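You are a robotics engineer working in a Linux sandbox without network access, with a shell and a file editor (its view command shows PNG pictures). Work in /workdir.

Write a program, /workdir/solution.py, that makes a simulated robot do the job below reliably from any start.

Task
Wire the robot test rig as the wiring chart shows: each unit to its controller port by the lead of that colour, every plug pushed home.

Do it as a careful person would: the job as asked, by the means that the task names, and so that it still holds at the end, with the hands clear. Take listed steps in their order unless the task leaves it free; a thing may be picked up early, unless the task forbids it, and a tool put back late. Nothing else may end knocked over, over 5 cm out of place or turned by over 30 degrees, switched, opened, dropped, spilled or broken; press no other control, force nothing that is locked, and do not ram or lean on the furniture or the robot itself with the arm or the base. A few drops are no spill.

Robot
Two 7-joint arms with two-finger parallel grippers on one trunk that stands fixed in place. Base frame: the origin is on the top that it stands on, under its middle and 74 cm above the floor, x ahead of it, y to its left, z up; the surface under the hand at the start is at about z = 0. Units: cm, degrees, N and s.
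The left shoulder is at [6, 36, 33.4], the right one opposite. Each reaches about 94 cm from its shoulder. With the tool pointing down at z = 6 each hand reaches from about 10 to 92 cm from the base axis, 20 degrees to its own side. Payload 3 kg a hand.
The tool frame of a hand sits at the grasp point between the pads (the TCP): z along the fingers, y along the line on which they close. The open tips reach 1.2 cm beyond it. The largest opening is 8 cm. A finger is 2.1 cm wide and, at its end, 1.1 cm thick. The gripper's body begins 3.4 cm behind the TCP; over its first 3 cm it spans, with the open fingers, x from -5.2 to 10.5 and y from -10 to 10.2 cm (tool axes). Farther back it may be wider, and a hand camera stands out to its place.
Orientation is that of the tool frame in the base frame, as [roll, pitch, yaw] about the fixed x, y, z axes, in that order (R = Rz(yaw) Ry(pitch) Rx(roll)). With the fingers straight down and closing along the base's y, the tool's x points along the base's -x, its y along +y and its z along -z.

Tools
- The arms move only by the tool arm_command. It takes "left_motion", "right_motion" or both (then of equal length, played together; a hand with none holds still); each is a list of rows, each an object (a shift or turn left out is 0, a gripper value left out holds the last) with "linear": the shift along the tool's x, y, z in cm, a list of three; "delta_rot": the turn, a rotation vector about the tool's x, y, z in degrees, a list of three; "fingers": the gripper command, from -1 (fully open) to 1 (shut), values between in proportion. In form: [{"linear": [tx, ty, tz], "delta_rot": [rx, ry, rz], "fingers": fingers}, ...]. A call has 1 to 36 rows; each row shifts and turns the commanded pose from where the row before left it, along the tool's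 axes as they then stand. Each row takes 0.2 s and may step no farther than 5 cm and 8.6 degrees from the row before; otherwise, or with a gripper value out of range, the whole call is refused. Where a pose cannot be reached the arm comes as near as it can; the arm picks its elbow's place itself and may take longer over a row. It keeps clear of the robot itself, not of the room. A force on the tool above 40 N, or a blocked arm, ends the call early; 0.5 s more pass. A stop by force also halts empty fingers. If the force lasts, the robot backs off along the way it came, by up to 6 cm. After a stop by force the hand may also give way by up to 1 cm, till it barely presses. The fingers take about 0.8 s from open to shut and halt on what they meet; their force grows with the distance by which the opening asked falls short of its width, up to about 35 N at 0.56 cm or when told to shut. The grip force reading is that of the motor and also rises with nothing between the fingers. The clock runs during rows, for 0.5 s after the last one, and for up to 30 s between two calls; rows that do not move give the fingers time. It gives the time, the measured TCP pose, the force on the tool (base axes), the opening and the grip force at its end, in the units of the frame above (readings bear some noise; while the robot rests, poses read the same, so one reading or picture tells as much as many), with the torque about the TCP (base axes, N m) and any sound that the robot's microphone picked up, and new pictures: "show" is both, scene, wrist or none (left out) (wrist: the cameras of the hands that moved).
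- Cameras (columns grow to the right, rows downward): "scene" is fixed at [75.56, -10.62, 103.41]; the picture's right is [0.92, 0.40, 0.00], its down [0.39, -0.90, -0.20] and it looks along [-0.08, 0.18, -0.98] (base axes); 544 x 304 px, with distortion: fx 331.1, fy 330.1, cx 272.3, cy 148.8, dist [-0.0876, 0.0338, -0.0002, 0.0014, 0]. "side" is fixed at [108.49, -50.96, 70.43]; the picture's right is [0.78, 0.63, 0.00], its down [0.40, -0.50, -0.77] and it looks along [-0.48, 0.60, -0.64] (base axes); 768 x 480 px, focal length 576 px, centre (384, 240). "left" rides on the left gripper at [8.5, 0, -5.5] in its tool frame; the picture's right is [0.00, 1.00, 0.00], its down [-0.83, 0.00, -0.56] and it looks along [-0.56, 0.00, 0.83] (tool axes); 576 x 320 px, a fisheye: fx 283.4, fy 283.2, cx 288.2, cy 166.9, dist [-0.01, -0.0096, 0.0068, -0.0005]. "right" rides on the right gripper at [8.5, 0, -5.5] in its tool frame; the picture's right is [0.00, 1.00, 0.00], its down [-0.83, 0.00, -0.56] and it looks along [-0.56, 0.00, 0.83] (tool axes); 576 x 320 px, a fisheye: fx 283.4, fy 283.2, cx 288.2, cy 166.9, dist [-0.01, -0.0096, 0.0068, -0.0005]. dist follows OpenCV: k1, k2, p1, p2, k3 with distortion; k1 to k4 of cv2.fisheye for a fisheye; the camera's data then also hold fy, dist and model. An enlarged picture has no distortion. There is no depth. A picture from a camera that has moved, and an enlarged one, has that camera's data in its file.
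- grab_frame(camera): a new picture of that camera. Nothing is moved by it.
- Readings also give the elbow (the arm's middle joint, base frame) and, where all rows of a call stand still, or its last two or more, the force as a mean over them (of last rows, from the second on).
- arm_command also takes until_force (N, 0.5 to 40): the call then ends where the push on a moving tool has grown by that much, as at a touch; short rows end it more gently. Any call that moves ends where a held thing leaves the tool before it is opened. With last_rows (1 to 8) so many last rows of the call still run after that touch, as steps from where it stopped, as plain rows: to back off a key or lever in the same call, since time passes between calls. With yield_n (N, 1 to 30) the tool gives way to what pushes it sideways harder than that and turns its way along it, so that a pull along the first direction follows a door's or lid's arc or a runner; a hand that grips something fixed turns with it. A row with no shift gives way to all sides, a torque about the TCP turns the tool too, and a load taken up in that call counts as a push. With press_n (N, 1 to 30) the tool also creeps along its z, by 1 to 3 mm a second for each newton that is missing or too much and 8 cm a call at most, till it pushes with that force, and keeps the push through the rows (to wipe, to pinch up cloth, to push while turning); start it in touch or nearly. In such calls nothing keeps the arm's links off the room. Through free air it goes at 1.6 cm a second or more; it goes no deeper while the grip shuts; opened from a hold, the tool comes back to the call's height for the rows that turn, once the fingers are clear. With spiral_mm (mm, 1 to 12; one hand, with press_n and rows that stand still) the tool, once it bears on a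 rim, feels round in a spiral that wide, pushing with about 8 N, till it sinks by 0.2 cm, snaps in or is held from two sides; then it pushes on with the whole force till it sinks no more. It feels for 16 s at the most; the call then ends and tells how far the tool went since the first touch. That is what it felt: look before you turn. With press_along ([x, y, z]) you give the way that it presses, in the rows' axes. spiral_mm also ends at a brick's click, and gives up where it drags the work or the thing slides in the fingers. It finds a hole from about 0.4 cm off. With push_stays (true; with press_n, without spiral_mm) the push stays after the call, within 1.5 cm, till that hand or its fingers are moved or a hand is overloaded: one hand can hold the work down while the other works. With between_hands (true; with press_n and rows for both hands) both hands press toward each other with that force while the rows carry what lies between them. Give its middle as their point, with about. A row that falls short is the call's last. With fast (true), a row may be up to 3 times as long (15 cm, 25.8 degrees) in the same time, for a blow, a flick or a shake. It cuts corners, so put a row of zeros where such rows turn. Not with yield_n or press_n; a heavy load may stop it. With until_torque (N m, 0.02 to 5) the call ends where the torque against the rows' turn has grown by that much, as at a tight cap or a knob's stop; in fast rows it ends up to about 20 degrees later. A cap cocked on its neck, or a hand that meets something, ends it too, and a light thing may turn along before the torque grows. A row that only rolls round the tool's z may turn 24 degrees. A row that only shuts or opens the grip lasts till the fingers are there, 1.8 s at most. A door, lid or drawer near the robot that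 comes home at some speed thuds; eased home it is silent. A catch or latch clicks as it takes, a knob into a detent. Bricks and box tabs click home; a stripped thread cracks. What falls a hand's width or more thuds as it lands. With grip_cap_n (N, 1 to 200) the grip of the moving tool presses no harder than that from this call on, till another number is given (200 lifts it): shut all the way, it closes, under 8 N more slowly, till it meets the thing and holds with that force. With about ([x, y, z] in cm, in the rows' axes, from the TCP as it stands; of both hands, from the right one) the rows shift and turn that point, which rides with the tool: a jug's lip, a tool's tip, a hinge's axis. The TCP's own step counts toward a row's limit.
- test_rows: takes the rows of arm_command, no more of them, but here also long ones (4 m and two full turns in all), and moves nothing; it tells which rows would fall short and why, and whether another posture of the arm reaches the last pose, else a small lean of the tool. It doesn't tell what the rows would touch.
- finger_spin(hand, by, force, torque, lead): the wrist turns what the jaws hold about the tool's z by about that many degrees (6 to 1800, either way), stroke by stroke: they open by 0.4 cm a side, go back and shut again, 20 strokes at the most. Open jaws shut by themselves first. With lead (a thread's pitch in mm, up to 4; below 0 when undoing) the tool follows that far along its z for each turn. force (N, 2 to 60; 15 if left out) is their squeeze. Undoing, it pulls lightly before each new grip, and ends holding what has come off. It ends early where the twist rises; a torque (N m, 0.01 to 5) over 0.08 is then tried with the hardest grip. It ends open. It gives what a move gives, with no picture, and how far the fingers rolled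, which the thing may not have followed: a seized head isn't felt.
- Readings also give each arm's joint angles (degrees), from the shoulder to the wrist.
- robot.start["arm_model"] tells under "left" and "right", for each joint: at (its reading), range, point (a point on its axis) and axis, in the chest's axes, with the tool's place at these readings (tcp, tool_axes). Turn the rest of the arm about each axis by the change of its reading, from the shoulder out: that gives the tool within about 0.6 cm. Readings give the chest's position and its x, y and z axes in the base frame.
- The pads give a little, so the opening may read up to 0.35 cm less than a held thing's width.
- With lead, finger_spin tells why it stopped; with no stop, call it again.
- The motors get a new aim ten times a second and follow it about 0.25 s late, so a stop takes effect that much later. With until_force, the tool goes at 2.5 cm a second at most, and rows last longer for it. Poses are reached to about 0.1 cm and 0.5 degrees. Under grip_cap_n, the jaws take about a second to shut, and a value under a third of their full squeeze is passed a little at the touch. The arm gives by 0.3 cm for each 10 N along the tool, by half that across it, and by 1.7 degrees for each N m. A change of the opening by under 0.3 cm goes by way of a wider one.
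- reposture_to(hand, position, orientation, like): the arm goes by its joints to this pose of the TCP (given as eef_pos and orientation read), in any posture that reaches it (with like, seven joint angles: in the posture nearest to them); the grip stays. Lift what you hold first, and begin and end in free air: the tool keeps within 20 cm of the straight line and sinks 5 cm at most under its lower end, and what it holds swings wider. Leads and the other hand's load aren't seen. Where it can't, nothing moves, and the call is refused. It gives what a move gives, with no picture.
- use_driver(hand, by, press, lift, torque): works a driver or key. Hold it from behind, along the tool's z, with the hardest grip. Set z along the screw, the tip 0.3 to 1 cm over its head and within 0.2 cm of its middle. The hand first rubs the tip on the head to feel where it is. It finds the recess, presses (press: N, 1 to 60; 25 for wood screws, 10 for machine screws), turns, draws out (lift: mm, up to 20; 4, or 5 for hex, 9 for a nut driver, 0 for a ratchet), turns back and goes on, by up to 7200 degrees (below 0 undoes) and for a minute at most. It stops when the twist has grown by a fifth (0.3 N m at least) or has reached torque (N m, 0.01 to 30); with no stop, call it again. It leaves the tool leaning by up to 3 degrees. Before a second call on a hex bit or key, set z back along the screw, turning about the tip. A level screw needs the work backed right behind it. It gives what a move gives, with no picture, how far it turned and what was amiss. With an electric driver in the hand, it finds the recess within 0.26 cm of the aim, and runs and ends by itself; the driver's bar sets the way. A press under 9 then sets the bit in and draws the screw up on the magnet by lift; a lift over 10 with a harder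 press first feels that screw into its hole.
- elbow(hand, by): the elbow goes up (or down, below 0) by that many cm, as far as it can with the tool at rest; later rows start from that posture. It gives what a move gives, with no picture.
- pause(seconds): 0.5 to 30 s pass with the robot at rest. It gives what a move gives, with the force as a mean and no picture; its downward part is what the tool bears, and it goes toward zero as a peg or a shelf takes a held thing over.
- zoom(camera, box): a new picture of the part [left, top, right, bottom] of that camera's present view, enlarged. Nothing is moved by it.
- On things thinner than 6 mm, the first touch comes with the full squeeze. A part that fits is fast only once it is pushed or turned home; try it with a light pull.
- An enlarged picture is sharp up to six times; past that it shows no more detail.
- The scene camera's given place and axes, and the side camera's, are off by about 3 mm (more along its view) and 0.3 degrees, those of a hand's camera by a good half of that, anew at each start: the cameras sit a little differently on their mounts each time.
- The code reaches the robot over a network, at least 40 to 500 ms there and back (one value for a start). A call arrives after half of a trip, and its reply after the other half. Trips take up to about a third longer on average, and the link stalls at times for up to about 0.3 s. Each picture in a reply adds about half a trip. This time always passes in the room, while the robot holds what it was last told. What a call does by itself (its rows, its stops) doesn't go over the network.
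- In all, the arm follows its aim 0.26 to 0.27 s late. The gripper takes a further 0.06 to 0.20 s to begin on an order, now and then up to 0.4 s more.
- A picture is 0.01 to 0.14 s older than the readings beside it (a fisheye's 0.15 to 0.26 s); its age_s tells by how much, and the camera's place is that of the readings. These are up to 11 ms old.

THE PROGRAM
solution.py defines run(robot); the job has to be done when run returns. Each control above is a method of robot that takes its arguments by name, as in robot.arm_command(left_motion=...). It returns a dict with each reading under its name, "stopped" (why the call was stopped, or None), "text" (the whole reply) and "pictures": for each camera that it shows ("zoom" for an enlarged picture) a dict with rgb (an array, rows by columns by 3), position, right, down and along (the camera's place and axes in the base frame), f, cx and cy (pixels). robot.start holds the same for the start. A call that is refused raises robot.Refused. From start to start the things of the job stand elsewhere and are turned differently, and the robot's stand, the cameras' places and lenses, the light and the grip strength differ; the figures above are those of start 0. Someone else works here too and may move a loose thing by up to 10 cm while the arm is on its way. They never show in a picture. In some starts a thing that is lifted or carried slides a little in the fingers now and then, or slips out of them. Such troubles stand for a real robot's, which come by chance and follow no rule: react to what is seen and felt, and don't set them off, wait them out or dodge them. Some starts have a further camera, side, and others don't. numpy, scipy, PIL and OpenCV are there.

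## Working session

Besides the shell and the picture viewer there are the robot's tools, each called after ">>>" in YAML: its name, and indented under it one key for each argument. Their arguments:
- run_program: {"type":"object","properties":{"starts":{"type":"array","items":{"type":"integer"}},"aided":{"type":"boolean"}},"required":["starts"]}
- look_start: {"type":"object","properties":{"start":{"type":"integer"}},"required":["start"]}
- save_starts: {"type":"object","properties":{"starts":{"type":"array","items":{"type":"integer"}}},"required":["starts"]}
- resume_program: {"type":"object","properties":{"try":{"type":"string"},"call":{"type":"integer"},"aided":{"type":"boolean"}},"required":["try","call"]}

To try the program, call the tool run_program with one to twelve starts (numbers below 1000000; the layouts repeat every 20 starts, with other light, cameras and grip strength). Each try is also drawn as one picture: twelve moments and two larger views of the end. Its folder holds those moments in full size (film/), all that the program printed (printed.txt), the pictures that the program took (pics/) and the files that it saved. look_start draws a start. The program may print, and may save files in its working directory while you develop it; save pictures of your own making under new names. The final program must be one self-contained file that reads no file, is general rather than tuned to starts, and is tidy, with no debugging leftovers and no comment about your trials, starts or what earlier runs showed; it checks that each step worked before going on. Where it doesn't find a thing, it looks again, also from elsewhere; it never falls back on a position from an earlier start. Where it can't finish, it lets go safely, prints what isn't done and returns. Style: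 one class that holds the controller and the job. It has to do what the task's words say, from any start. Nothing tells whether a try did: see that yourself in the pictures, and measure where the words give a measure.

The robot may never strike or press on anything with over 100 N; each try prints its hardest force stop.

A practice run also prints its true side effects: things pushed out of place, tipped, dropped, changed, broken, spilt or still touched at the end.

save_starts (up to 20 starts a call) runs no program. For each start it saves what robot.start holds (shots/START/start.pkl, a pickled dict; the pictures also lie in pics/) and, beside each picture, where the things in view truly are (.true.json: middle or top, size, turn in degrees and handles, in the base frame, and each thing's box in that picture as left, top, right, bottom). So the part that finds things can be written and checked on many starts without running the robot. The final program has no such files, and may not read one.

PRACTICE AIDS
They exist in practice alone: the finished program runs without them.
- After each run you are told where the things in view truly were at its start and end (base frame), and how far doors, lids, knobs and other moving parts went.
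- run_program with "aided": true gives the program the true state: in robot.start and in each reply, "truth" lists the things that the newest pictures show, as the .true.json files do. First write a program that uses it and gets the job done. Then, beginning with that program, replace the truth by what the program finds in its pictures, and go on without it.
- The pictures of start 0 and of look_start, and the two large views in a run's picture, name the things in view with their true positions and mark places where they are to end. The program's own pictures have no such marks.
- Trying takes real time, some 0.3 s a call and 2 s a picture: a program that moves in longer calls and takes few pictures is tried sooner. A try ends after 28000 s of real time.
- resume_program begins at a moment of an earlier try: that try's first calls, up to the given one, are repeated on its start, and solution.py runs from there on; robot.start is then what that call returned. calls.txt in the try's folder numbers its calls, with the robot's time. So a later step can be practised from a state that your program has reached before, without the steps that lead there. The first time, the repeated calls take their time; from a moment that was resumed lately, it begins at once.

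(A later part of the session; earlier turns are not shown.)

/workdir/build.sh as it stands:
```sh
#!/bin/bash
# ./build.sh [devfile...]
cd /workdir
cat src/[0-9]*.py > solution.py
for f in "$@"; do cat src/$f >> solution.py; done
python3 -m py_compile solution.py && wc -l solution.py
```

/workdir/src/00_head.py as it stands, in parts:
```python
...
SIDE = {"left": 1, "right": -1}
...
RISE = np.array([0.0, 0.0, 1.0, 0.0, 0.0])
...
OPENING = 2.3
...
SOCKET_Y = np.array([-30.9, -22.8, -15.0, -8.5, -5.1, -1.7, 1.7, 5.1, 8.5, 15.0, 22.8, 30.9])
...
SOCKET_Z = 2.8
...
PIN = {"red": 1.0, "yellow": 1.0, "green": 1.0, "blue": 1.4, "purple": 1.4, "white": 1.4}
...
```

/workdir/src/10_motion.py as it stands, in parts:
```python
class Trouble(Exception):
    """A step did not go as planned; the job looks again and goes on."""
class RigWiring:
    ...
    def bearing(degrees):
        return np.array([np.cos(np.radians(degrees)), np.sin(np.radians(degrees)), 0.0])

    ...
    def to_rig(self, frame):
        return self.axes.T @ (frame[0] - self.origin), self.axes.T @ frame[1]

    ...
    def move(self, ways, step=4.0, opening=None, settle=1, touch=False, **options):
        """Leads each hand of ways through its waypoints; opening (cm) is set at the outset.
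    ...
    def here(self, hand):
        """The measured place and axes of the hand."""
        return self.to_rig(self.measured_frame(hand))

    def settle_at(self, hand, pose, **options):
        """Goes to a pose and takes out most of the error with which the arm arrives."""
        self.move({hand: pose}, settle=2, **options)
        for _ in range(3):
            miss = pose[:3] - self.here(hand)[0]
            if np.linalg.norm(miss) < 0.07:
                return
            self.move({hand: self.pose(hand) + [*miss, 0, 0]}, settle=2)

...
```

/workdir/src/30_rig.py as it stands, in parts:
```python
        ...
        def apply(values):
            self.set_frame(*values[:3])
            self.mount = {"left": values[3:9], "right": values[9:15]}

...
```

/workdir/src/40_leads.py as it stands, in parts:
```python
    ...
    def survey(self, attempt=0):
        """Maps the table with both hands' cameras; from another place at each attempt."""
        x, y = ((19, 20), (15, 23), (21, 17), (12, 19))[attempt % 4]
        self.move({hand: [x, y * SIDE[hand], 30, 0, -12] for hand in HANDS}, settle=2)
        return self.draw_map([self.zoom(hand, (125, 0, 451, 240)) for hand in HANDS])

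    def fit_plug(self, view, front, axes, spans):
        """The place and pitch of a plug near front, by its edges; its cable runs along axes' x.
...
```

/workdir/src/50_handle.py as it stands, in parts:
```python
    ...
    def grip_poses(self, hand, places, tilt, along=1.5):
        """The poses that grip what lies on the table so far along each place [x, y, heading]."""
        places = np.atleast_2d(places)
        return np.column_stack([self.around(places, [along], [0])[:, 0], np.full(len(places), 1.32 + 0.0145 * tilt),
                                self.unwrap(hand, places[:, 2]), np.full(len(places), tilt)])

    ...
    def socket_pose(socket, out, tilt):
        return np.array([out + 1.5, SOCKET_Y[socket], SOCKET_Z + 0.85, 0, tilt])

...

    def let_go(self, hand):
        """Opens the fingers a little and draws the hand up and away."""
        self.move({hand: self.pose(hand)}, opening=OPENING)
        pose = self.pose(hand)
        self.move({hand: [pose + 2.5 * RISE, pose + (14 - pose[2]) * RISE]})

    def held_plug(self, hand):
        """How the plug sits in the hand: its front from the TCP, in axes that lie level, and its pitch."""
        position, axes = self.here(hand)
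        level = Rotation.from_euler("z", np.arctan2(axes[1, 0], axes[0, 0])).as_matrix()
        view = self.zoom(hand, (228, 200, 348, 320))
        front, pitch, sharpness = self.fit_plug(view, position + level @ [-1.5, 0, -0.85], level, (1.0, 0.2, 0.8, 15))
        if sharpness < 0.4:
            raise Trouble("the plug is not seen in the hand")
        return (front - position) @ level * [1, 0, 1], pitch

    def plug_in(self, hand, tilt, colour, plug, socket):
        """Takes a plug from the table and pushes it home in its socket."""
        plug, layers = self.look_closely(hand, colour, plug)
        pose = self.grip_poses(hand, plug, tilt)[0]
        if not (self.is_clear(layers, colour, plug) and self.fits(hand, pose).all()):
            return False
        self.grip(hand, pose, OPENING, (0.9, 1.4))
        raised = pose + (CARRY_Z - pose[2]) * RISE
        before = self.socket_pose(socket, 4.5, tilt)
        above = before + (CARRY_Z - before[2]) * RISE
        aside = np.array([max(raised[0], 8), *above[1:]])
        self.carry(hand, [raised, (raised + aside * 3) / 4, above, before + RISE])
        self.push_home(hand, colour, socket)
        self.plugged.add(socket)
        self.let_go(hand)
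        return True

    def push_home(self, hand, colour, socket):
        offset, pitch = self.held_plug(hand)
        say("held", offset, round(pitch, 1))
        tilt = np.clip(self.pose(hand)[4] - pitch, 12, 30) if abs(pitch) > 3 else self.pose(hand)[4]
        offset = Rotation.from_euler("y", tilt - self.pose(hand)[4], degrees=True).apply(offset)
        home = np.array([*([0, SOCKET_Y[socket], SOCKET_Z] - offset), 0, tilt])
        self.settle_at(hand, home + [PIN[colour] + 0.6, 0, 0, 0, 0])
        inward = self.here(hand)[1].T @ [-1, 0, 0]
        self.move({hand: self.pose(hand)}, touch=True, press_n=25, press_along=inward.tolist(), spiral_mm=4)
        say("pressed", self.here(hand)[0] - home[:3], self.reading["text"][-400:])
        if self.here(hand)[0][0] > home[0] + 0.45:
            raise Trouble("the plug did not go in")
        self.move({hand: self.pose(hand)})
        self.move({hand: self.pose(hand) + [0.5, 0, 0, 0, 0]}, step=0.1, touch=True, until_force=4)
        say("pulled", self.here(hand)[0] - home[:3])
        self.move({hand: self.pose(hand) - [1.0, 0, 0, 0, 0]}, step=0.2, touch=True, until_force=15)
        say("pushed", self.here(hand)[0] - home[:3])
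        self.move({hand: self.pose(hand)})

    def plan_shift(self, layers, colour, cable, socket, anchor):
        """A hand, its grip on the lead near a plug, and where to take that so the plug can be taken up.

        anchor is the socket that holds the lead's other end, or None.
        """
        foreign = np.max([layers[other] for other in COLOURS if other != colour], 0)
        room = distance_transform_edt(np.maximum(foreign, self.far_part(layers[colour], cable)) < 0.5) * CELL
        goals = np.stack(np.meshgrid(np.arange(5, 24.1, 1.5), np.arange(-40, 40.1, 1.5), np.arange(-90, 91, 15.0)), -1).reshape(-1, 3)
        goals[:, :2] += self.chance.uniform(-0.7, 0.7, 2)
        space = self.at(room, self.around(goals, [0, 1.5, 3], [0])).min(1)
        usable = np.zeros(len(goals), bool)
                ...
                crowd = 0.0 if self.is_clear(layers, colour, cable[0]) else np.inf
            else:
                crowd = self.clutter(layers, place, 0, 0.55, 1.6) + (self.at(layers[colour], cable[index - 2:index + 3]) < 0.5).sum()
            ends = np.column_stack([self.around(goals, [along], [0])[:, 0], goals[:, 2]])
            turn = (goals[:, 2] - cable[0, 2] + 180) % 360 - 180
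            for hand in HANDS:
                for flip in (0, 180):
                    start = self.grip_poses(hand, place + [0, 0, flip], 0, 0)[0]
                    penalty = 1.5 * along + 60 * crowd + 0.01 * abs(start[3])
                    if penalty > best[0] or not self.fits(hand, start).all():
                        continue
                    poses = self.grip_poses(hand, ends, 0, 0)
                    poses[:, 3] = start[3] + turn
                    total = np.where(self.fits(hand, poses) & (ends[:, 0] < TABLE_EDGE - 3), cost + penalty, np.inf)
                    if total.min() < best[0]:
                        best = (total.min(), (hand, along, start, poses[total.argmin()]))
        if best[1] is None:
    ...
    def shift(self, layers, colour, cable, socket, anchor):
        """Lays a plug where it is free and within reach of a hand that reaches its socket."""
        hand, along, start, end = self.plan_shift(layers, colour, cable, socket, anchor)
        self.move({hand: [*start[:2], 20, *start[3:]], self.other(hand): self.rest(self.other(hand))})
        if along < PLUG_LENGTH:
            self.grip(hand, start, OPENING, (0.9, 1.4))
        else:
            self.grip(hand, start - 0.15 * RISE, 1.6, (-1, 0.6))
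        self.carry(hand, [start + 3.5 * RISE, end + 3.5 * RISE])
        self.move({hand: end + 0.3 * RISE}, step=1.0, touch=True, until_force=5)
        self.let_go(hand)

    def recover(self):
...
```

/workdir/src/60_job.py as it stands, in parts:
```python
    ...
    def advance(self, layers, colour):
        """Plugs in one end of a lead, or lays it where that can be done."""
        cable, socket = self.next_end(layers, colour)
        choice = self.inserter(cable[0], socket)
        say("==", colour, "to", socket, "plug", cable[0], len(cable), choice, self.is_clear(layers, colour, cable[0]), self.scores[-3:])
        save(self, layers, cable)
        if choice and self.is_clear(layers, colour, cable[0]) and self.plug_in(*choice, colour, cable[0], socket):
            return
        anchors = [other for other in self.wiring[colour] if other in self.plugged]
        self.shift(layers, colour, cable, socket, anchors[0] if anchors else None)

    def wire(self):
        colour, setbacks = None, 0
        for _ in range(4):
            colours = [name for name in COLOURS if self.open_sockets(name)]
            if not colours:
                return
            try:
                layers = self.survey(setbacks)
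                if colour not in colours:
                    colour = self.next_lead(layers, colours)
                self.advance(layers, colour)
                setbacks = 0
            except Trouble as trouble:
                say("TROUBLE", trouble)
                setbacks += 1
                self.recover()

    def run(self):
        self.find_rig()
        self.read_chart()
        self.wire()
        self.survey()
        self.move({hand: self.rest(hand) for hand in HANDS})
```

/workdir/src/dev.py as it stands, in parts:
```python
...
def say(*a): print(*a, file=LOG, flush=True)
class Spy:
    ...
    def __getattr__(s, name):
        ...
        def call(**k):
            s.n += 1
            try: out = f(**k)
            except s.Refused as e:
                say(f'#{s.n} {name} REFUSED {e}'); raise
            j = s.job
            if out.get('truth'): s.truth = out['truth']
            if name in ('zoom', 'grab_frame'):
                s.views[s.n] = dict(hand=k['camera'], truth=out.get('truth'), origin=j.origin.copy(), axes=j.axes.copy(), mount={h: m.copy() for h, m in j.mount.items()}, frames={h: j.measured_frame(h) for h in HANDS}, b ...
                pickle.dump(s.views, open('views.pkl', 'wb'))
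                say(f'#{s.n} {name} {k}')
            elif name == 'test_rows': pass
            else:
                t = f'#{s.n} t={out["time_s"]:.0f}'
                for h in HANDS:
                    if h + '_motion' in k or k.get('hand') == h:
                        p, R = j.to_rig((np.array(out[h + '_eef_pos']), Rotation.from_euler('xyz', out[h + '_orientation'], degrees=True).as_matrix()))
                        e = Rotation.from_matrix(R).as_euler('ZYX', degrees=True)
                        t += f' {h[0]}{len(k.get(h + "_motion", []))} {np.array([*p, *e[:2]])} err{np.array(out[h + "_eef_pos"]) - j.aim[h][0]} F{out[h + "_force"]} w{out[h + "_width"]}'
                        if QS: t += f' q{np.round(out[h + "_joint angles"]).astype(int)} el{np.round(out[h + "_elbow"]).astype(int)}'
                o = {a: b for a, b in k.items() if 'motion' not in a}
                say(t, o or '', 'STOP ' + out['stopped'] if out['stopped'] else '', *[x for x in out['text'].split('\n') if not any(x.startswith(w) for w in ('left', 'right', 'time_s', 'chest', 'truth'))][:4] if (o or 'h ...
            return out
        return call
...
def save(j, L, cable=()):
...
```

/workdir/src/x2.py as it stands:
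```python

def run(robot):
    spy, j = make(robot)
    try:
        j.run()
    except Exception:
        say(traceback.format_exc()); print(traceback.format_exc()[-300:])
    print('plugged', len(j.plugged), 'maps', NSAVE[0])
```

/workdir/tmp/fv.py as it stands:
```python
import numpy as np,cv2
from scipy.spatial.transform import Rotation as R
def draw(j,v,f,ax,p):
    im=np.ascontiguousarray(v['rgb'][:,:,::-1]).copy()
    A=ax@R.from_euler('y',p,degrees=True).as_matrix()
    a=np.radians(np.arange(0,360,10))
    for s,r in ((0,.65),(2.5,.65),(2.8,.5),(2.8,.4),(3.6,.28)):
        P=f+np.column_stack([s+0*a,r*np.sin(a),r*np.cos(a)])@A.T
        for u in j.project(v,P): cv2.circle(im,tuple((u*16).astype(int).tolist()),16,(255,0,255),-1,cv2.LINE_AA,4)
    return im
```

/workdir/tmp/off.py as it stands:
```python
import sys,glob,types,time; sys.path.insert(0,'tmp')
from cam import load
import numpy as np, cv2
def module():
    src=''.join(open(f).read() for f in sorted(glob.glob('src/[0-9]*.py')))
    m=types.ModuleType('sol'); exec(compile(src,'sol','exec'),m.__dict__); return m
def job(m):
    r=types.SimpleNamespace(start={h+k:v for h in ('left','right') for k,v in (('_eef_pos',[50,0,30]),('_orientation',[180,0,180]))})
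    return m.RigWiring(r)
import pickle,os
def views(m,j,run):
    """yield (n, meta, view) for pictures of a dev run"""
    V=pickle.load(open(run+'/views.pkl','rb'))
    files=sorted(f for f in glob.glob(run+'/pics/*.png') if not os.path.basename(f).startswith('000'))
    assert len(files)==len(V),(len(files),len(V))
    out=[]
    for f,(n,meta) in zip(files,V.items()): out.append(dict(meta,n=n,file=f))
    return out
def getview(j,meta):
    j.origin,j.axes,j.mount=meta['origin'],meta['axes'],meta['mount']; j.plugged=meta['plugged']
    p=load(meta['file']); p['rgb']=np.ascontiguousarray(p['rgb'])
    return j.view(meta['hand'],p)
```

>>> run_program:
  starts: [0,20,3]
  aided: true

```text
start 0: the program ran to its end; ended at 166 s after 87 calls; force stops 0; side effects: none; picture: runs/008_start0/film.png
truly, at the start (base frame, cm): red lead middle [68.6, 10.0, 0.3]; red plug middle [58.3, 6.7, 0.7], turned 94.0 degrees; red plug middle [57.1, 12.6, 0.7], turned 87.0 degrees; yellow lead middle [64.8, -23.8, 0.3]; yellow plug middle [54.2, -19.5, 0.7], turned 58.0 degrees; yellow plug middle [57.8, -15.2, 0.7], turned 53.0 degrees; blue lead middle [61.0, 13.4, 0.4]; blue plug middle [52.5, 5.8, 0.6], turned 114.0 degrees; blue plug middle [48.6, 13.8, 0.6], turned 97.0 degrees; white lead middle [66.4, -7.0, 0.3]; white plug middle [55.1, -4.9, 0.7], turned 65.0 degrees; white plug middle [57.6, 0.4, 0.7], turned 65.0 degrees; green lead middle [67.6, 34.4, 0.3]; green plug middle [57.5, 29.6, 0.7], turned 101.0 degrees; green plug middle [56.4, 35.3, 0.7], turned 101.0 degrees; purple lead middle [65.1, -29.5, 0.4]
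truly, at the end (base frame, cm): red lead middle [70.1, 9.9, 0.3]; red plug middle [62.1, 3.4, 0.7], turned 100.0 degrees; red plug middle [57.1, 12.6, 0.7], turned 86.0 degrees; yellow lead middle [57.0, -10.3, 1.7]; yellow plug middle [47.3, -20.8, 2.9], turned 90.0 degrees; yellow plug middle [47.3, 0.3, 2.8], turned 90.0 degrees; blue lead middle [61.0, 13.4, 0.4]; blue plug middle [52.5, 5.8, 0.6], turned 114.0 degrees; blue plug middle [48.6, 13.8, 0.6], turned 97.0 degrees; white lead middle [66.4, -7.0, 0.3]; white plug middle [55.1, -4.8, 0.7], turned 65.0 degrees; white plug middle [57.6, 0.4, 0.7], turned 65.0 degrees; green lead middle [67.6, 34.4, 0.3]; green plug middle [57.5, 29.6, 0.7], turned 101.0 degrees; green plug middle [56.4, 35.3, 0.7], turned 101.0 degrees; purple lead middle [65.1, -29.0, 0.3]
plugged 2 maps 4

start 20: the program ran to its end; ended at 158 s after 96 calls; force stops 0; side effects: none; picture: runs/008_start20/film.png
truly, at the start (base frame, cm): red lead middle [68.6, 10.0, 0.3]; red plug middle [58.3, 6.7, 0.7], turned 94.0 degrees; red plug middle [57.1, 12.6, 0.7], turned 87.0 degrees; yellow lead middle [64.8, -23.8, 0.3]; yellow plug middle [54.2, -19.5, 0.7], turned 58.0 degrees; yellow plug middle [57.8, -15.2, 0.7], turned 53.0 degrees; blue lead middle [61.0, 13.4, 0.4]; blue plug middle [52.5, 5.8, 0.6], turned 114.0 degrees; blue plug middle [48.6, 13.8, 0.6], turned 97.0 degrees; white lead middle [66.4, -7.0, 0.3]; white plug middle [55.1, -4.9, 0.7], turned 65.0 degrees; white plug middle [57.6, 0.4, 0.7], turned 65.0 degrees; green lead middle [67.6, 34.4, 0.3]; green plug middle [57.5, 29.6, 0.7], turned 101.0 degrees; green plug middle [56.4, 35.3, 0.7], turned 101.0 degrees; purple lead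 middle [65.1, -29.5, 0.4]
truly, at the end (base frame, cm): red lead middle [70.1, 10.0, 0.3]; red plug middle [62.0, 3.5, 0.7], turned 99.0 degrees; red plug middle [57.1, 12.6, 0.7], turned 87.0 degrees; yellow lead middle [57.0, -10.3, 1.5]; yellow plug middle [47.3, -20.8, 2.8], turned 90.0 degrees; yellow plug middle [47.3, 0.3, 2.8], turned 90.0 degrees; blue lead middle [60.9, 13.4, 0.4]; blue plug middle [52.5, 5.8, 0.7], turned 114.0 degrees; blue plug middle [48.6, 13.8, 0.6], turned 98.0 degrees; white lead middle [66.4, -7.0, 0.3]; white plug middle [55.1, -4.8, 0.7], turned 65.0 degrees; white plug middle [57.6, 0.4, 0.7], turned 65.0 degrees; green lead middle [67.6, 34.4, 0.3]; green plug middle [57.5, 29.6, 0.7], turned 101.0 degrees; green plug middle [56.4, 35.3, 0.7], turned 101.0 degrees; purple lead middle [65.1, -29.1, 0.3]
plugged 2 maps 4

start 3: the program ran to its end; ended at 73 s after 41 calls; force stops 2, the hardest at 40 N; side effects: none; picture: runs/008_start3/film.png
truly, at the start (base frame, cm): red lead middle [64.6, 12.2, 0.3]; red plug middle [53.3, 11.0, 0.7], turned 81.0 degrees; red plug middle [54.2, 16.8, 0.7], turned 81.0 degrees; yellow lead middle [71.0, -12.3, 0.3]; yellow plug middle [59.7, -12.4, 0.7], turned 76.0 degrees; yellow plug middle [61.1, -6.8, 0.7], turned 76.0 degrees; blue lead middle [70.5, 28.0, 0.4]; blue plug middle [59.7, 22.4, 0.7], turned 106.0 degrees; blue plug middle [60.1, 27.2, 0.7], turned 117.0 degrees; white lead middle [60.6, 0.3, 0.3]; white plug middle [52.5, -7.9, 0.7], turned 121.0 degrees; white plug middle [49.5, -2.9, 0.7], turned 121.0 degrees; green lead middle [64.4, 34.6, 0.4]; green plug middle [53.6, 34.0, 0.6], turned 76.0 degrees; green plug middle [54.0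, 39.7, 0.7], turned 77.0 degrees; purple lead middle [68.0, -24.9, 0.3]
truly, at the end (base frame, cm): red lead middle [64.6, 12.2, 0.3]; red plug middle [53.3, 11.0, 0.7], turned 81.0 degrees; red plug middle [54.2, 16.8, 0.7], turned 81.0 degrees; yellow lead middle [61.6, 1.6, 0.8]; yellow plug middle [59.1, -11.9, 0.7], turned 145.0 degrees; yellow plug middle [47.3, 5.3, 2.8], turned 90.0 degrees; blue lead middle [70.5, 28.0, 0.4]; blue plug middle [59.7, 22.4, 0.7], turned 106.0 degrees; blue plug middle [60.1, 27.2, 0.7], turned 117.0 degrees; white lead middle [60.6, 0.3, 0.3]; white plug middle [52.5, -7.9, 0.7], turned 121.0 degrees; white plug middle [49.5, -2.9, 0.7], turned 121.0 degrees; green lead middle [64.4, 34.6, 0.4]; green plug middle [53.6, 34.0, 0.6], turned 76.0 degrees; green plug middle [54.0, 39.7, 0.7], turned 77.0 degrees; purple lead middle [68.0, -24.9, 0.3]
^^^^^^^^^^^^^^^^^^^^^^^^^^^^^^^^^^^^
  File "solution.py", line 143, in move
    raise Trouble(self.reading["stopped"])
<run_path>.Trouble: stopped in row 2 (left hand): the force on the tool passed its limit at 40 N (the readings are from after the stop); the commanded pose is now the measured one

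plugged 1 maps 1
```

```bash
cd /workdir && sed -n '/^==/,$p' runs/008_start3/log.txt | cut -c1-620 | head -40
```

```text
== yellow to 5 plug [ 13.55 -13.45 -14.05] 76 ('left', 17) True [np.float64(0.87), np.float64(0.93), np.float64(0.93)]
#21 t=32 l12 [ 14.19 -13.54  13.22 -14.04   0.2 ] err[ 0.16  0.03 -0.1 ] F[-0.3, 0.2, 0.7] w8.03 r12 [  6.01 -51.41  29.87   0.16  -9.9 ] err[ 0.01  0.09 -0.13] F[1.1, -0.5, -0.7] w7.98  
#22 zoom {'camera': 'left', 'box': [188, 10, 388, 210]}
#23 t=35 l4 [ 14.98 -13.81   7.57 -14.04  17.1 ] err[-0.09  0.08  0.  ] F[0.0, 0.3, -0.2] w2.3  
#24 t=36 l4 [ 15.05 -13.87   3.41 -14.04  17.  ] err[-0.02  0.02  0.04] F[-0.2, 0.4, 1.1] w2.3  
#25 t=38 l5 [ 15.07 -13.89   1.52 -14.04  17.  ] err[ 0.01 -0.01 -0.01] F[0.4, 0.8, 0.1] w2.3 {'until_force': 6} 
#26 t=40 l2 [ 15.11 -13.92   1.62 -14.04  17.  ] err[ 0.05 -0.04  0.09] F[-0.7, 0.2, 1.1] w1.17  
#27 t=51 l13 [ 5.95 -1.82  4.48  0.06 16.9 ] err[-0.05 -0.12 -0.17] F[1.6, 0.1, 0.3] w1.18 {'until_force': 7} 
#28 zoom {'camera': 'left', 'box': [228, 200, 348, 320]}
held [-1.66 -0.   -1.14] -0.3
#29 t=54 l3 [ 3.34 -1.75  3.93  0.06 16.9 ] err[ 0.08 -0.05 -0.01] F[-0.5, -0.1, -0.5] w1.18  
#30 t=55 l3 [ 3.2  -1.68  3.98  0.06 16.9 ] err[-0.   -0.03  0.03] F[-0.4, -0.8, 0.4] w1.18  
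#31 t=56 l3 [ 3.2  -1.68  3.98  0.06 16.9 ] err[-0.07 -0.    0.05] F[0.0, 0.3, 0.9] w1.18  
#32 t=58 l3 [ 3.28 -1.72  3.87  0.06 16.9 ] err[-0.03 -0.03 -0.03] F[0.1, 0.9, -0.9] w1.18  
#33 t=62 l2 [ 1.28 -1.7   4.08  0.16 14.  ] err[-2.02 -0.    0.19] F[0.6, -0.2, -0.2] w1.19 {'press_n': 25, 'press_along': [-0.956813087306304, -4.246314770528316e-06, 0.2907038285632769], 'spiral_mm': 4} STOP stopped in row 2 (left hand): it sank and bears again, or is held from two sides; the commanded pose is now the measured one the left tool went since the first touch: [-1.01, -0.01, 0.17] heard: snap stopped in row 2 (left hand): it sank and bears again, or is held from two sides; the commanded pose is now the measured one
pressed [-0.38  0.    0.14] 
right_elbow: [5.11, -36.83, 66.24]
left joints allow a turn about the tool's z of: [100.0, -300.0]
the left tool went since the first touch: [-1.01, -0.01, 0.17]
chest position: [-0.02, -0.0, 33.41]
chest axes: [[1.0, 0.0, 0.0], [0.0, 1.0, 0.0], [0.0, 0.0, 1.0]]
heard: snap
stopped in row 2 (left hand): it sank and bears again, or is held from two sides; the commanded pose is now the measured one
#34 t=63 l2 [ 1.28 -1.7   4.08  0.16 14.  ] err[0. 0. 0.] F[0.4, -0.6, 0.5] w1.19  
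#35 t=65 l6 [ 1.28 -1.7   4.07  0.06 14.2 ] err[-0.5  -0.   -0.01] F[-0.3, -0.1, 0.1] w1.19 {'until_force': 4} STOP stopped in row 2 (left hand): the force on the tool changed by as much as was asked; the commanded pose now lies on the row's line, as far along as the tool got stopped in row 2 (left hand): the force on the tool changed by as much as was asked; the commanded pose now lies on the row's line, as far along as the tool got
pulled [-0.38  0.    0.13]
#36 t=66 l6 [ 1.27 -1.7   4.08  0.16 13.7 ] err[0.99 0.   0.01] F[-0.4, -0.3, -0.7] w1.19 {'until_force': 15} STOP stopped in row 5 (left hand): the force on the tool changed by as much as was asked; the commanded pose now lies on the row's line, as far along as the tool got stopped in row 5 (left hand): the force on the tool changed by as much as was asked; the commanded pose now lies on the row's line, as far along as the tool got
pushed [-0.39  0.    0.14]
#37 t=68 l2 [ 1.28 -1.7   4.06  0.06 14.4 ] err[ 0.01  0.   -0.02] F[1.0, 0.5, -0.7] w1.19  
#38 t=69 l2 [ 1.28 -1.7   4.06  0.06 14.4 ] err[ 0.01  0.   -0.02] F[1.1, 0.3, -0.6] w2.27  
#39 t=70 l4 [ 1.29 -1.64  5.77  0.06 14.3 ] err[ 0.02  0.06 -8.23] F[-0.5, 0.4, -0.3] w2.27  STOP stopped in row 3 (left hand): the force on the tool passed its limit at 40 N (the readings are from after the stop); the commanded pose is now the measured one
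TROUBLE stopped in row 3 (left hand): the force on the tool passed its limit at 40 N (the readings are from after the stop); the commanded pose is now the measured one
#40 t=71 l2 [ 1.28 -1.66  5.75  0.06 14.4 ] err[-0.01 -0.02 -0.02] F[0.3, -0.2, -0.3] w2.27  
#41 t=72 l4 [ 1.27 -1.65  6.2   0.06 14.3 ] err[-0.02 -0.   -7.8 ] F[1.2, 0.2, -0.2] w2.27  STOP stopped in row 2 (left hand): the force on the tool passed its limit at 40 N (the readings are from after the stop); the commanded pose is now the measured one
Traceback (most recent call last):
  File "solution.py", line 805, in wire
    self.advance(layers, colour)
    ~~~~~~~~~~~~^^^^^^^^^^^^^^^^
  File "solution.py", line 790, in advance
    if choice and self.is_clear(layers, colour, cable[0]) and self.plug_in(*choice, colour, cable[0], socket):
```

```bash
cd /workdir && grep -h -A0 -E '^(held|pressed|pulled|pushed|TROUBLE|==|shift)' runs/008_start{0,20}/log.txt | cut -c1-200; cat > tmp/hv.py <<'EOF'
from off import *
import fv
from scipy.spatial.transform import Rotation as R
m=module(); j=job(m); m.say=print
np.set_printoptions(precision=2,suppress=True)
ims=[]
for run in sys.argv[1:]:
    for meta in views(m,j,run):
        if 'held_plug' not in meta['by']: continue
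        v=getview(j,meta); p,A=j.to_rig(meta['frames'][meta['hand']])
        lv=R.from_euler('z',np.arctan2(A[1,0],A[0,0])).as_matrix()
        f,pi,s=j.fit_plug(v,p+lv@[-1.5,0,-.85],lv,(1,.2,.8,15))
        tr=''
        for t in meta['truth'] or []:
            if 'plug' in t['name']:
                c=t['name'][:-5]
                q=j.axes.T@(np.array(t['centre'])-j.origin)+j.bearing(t['yaw']-90)*(m.PIN[c]-(3.6+m.PIN[c])/2)
                if np.linalg.norm(q-f)<1.5: tr=f'{c} true {(q-p)@lv} tilt {t["tilt"]} err {f-q}'
        print(run[5:],meta['hand'][0],(f-p)@lv,round(pi,1),round(s,2),tr)
        ims.append(fv.draw(j,v,f,lv,pi)[60:500,130:440])
n=min(len(ims),18); ims=ims[:n]+[ims[0]*0]*(-n%6)
cv2.imwrite('tmp/m.jpg',np.vstack([np.hstack(ims[i:i+6]) for i in range(0,len(ims),6)]))
EOF
python3 tmp/hv.py runs/008_*
```

```text
== yellow to 5 plug [ 10.47 -16.26 -36.51] 76 ('right', 17) True [np.float64(0.92), np.float64(0.87), np.float64(0.86)]
--
held [-1.5  -0.   -0.94] 0.4
--
pressed [-0.19 -0.01  0.06] right_elbow: [27.15, -24.0, 54.92]
--
pulled [-0.18  0.01  0.05]
--
pushed [-0.2   0.    0.07]
--
== yellow to 1 plug [  6.39 -21.29  42.22] 76 None True [np.float64(0.94), np.float64(0.89), np.float64(0.91)]
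shift plan 10.0 ('left', 5.0, array([ 10.09, -17.93,   1.32,  42.22,   0.  ]), array([ 14.06, -15.02,   1.32,  45.  ,   0.  ]))
--
== yellow to 1 plug [ 10.57 -18.7   47.41] 76 ('right', 17) True [np.float64(0.89), np.float64(0.91), np.float64(0.89)]
--
held [-1.38 -0.   -1.02] -0.1
--
pressed [-0.08  0.03  0.09] .6]
--
pulled [-0.08  0.03  0.09]
--
pushed [-0.08  0.03  0.11]
--
== red to 0 plug [10.76  4.55  4.35] 76 ('right', 17) False [np.float64(0.93), np.float64(0.95), np.float64(0.94)]
shift plan 13.9 ('left', 5.5, array([16.25,  4.97,  1.32,  4.35,  0.  ]), array([20.61,  2.01,  1.32, -0.  ,  0.  ]))
--
== yellow to 5 plug [ 10.46 -16.33 -36.11] 76 ('right', 17) True [np.float64(0.94), np.float64(0.9), np.float64(0.9)]
--
held [-1.75 -0.   -1.28] 0.4
--
pressed [-0.11 -0.    0.05] ht_elbow: [27.29, -24.59, 55.04]
--
pulled [-0.1   0.01  0.05]
--
pushed [-0.11 -0.    0.09]
--
== yellow to 1 plug [  6.28 -21.4   41.75] 76 None True [np.float64(0.94), np.float64(0.91), np.float64(0.92)]
shift plan 10.0 ('left', 5.0, array([ 10.01, -18.07,   1.32,  41.75,   0.  ]), array([ 14.06, -15.02,   1.32,  45.  ,   0.  ]))
--
== yellow to 1 plug [ 10.79 -18.56  46.72] 76 ('right', 17) True [np.float64(0.91), np.float64(0.92), np.float64(0.9)]
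--
held [-1.59  0.   -1.31] -0.2
--
pressed [-0.18  0.03  0.01] 
--
pulled [-0.18  0.03  0.01]
--
pushed [-0.18  0.03  0.04]
--
== red to 0 plug [10.78  4.47  3.6 ] 76 ('right', 17) False [np.float64(0.94), np.float64(0.94), np.float64(0.94)]
shift plan 13.8 ('left', 5.5, array([16.27,  4.82,  1.32,  3.6 ,  0.  ]), array([20.61,  2.01,  1.32, -0.  ,  0.  ]))
008_start0 r [-1.5  -0.03 -0.94] 0.4 0.93 yellow true [-1.43 -0.04 -0.93] tilt 90 err [-0.07  0.01 -0.01]
008_start0 r [-1.38 -0.03 -1.01] -0.2 0.92 yellow true [-1.42  0.03 -1.  ] tilt 90 err [ 0.04 -0.06 -0.01]
008_start20 r [-1.76 -0.02 -1.28] 0.5 0.92 yellow true [-1.76  0.01 -1.26] tilt 90 err [-0.   -0.02 -0.02]
008_start20 r [-1.6   0.   -1.31] -0.2 0.9 yellow true [-1.67 -0.04 -1.32] tilt 90 err [0.07 0.04 0.01]
008_start3 l [-1.66 -0.01 -1.14] -0.3 0.92 yellow true [-1.61  0.   -1.18] tilt 90 err [-0.05 -0.02  0.04]
```

View /workdir/tmp/m.jpg

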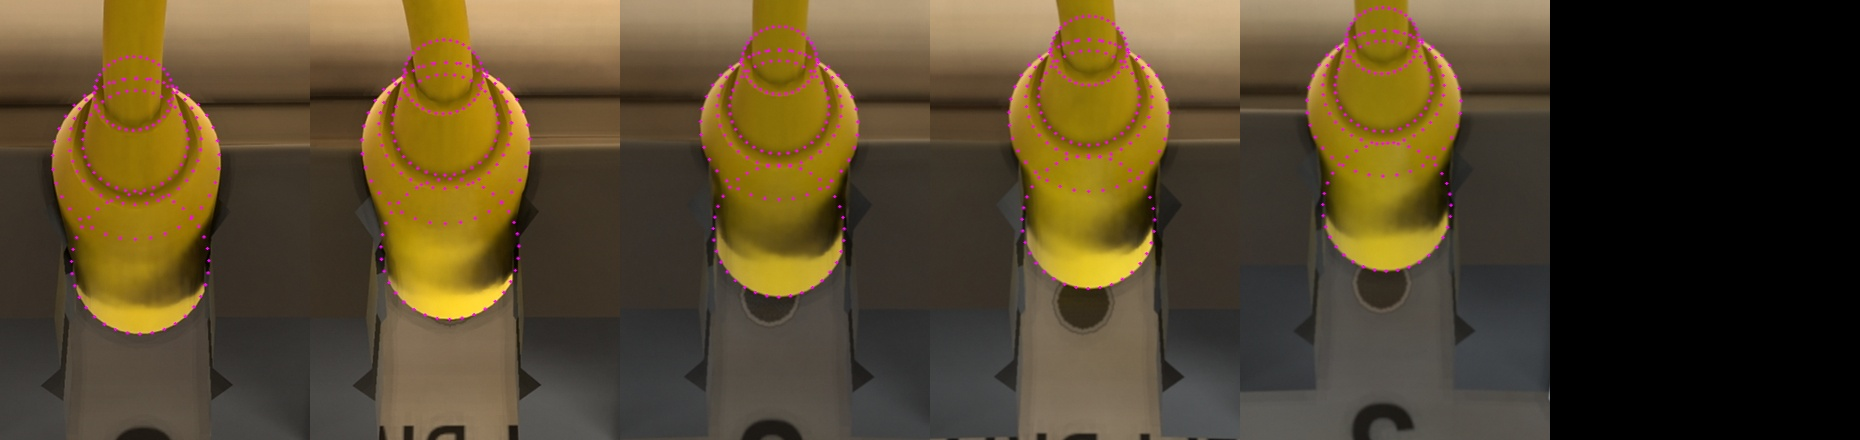

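View /workdir/runs/008_start3/film.png

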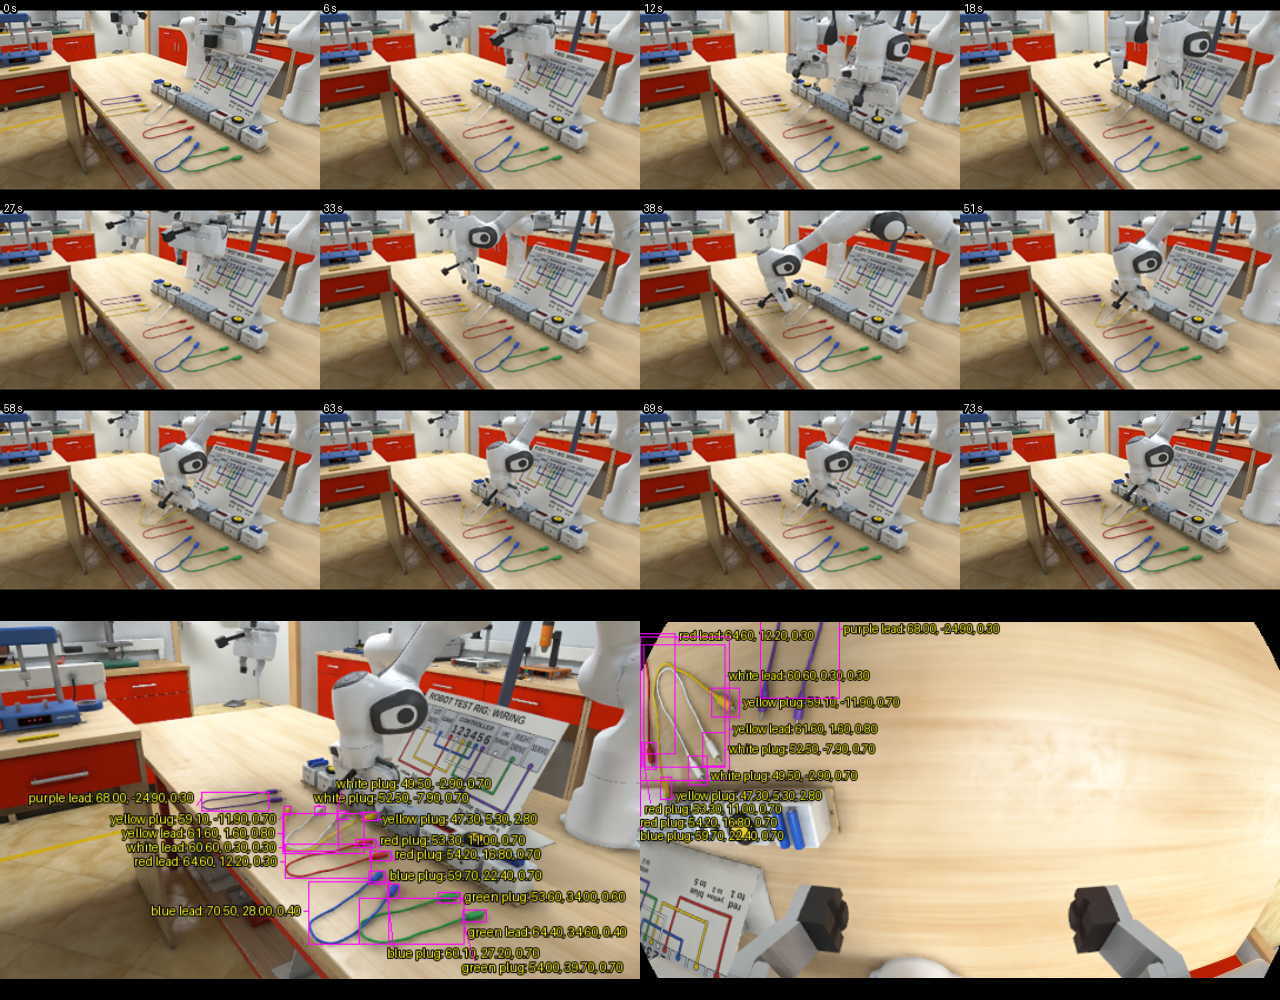

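```bash
cd /workdir && python3 - <<'EOF'
p='src/50_handle.py'
s=open(p).read()
a=s.index('    def let_go('); b=s.index('    def held_plug(')
s=s[:a]+'''    def let_go(self, hand, **options):
        """Opens the fingers a little and draws the hand back along them."""
        self.move({hand: self.pose(hand)}, opening=OPENING, **options)
        pose = self.pose(hand)
        back = np.array([*self.bearing(pose[3])[:2] * np.tan(np.radians(pose[4])), 1, 0, 0])
        self.move({hand: [pose + back * [1.2, 1.2, 0.6, 0, 0], pose + 3 * back, pose + 3 * back + (11 - pose[2]) * RISE]}, **options)

'''+s[b:]
a=s.index('    def push_home('); b=s.index('    def plan_shift(')
s=s[:a]+'''    def push_home(self, hand, colour, socket):
        """Aims the held plug at its socket and presses until it is fast."""
        mouth = np.array([0, SOCKET_Y[socket], SOCKET_Z])
        for force in (22, 28, 34):
            offset, pitch = self.held_plug(hand)
            say("held", offset, round(pitch, 1))
            pose = self.pose(hand)
            tilt = np.clip(pose[4] - pitch, 15, 30) if abs(pitch) > 4 else max(pose[4], 16)
            offset = Rotation.from_euler("y", tilt - pose[4], degrees=True).apply(offset)
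            home = np.array([*(mouth - offset), 0, tilt])
            self.settle_at(hand, home + [PIN[colour] + 0.6, 0, 0, 0, 0])
            if self.press(hand, force, home):
                return
            self.move({hand: self.pose(hand) + [2.5, 0, 0, 0, 0]}, step=0.5)
            self.move({hand: home + [4.5, 0, 0.6, 0, 0]})
        raise Trouble("the plug did not go in")

    def press(self, hand, force, home):
        """Presses the held plug into the socket before it; tells whether it is home and fast."""
        inward = self.here(hand)[1].T @ [-1, 0, 0]
        self.move({hand: self.pose(hand)}, touch=True, press_n=force, press_along=inward.tolist(), spiral_mm=4)
        snapped = "snap" in self.reading["text"]
        say("pressed", self.here(hand)[0] - home[:3], snapped)
        if not snapped and self.here(hand)[0][0] > home[0] + 0.1:
            return False
        self.move({hand: self.pose(hand) + [0.4, 0, 0, 0, 0]}, step=0.04, touch=True, until_force=3)
        return "force on the tool changed" in (self.reading["stopped"] or "")

'''+s[b:]
s=s.replace("1.32 + 0.0145 * tilt","1.27 + 0.0145 * tilt").replace("start - 0.15 * RISE","start - 0.1 * RISE")
s=s.replace('''            self.let_go(hand)
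''','''            self.let_go(hand, touch=True)
''') if False else s
s=s.replace('''touch=True, until_force=5)
            self.let_go(hand)
''','''touch=True, until_force=5)
            self.let_go(hand, touch=True)
''')
s=s.replace("penalty = 1.5 * along + 60 * crowd + 0.01 * abs(start[3])","penalty = 1.5 * along + 60 * crowd + 0.01 * abs(start[3]) - 0.03 * SIDE[hand] * (start[1] + self.origin[1])")
s=s.replace("SOCKET_Z + 0.85","SOCKET_Z + 0.87").replace("[-1.5, 0, -0.85]","[-1.5, 0, -0.95]")
open(p,'w').write(s)
p='src/10_motion.py'
s=open(p).read()
s=s.replace('''        for _ in range(3):
            miss = pose[:3] - self.here(hand)[0]
            if np.linalg.norm(miss) < 0.07:''','''        for _ in range(2):
            miss = pose[:3] - self.here(hand)[0]
            if np.linalg.norm(miss) < 0.12:''')
open(p,'w').write(s)
p='src/60_job.py'
s=open(p).read()
s=s.replace("for _ in range(4):","for _ in range(30):").replace("self.scores[-3:])","np.array(self.scores[-2:]))")
s=s.replace('''        self.survey()
''','''        save(self, self.survey())
''')
open(p,'w').write(s)
p='src/dev.py'
s=open(p).read()
a=s.index("                say(t, o or ''"); b=s.index("            return out")
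s=s[:a]+'''                o.pop('press_along', None)
                say(t, o or '', 'STOP ' + out['stopped'].split(';')[0][11:] if out['stopped'] else '', *[x for x in out['text'].split('\\n') if 'heard' in x or 'first touch' in x])
'''+s[b:]
open(p,'w').write(s)
EOF
./build.sh dev.py x2.py
```

```text
889 solution.py
```

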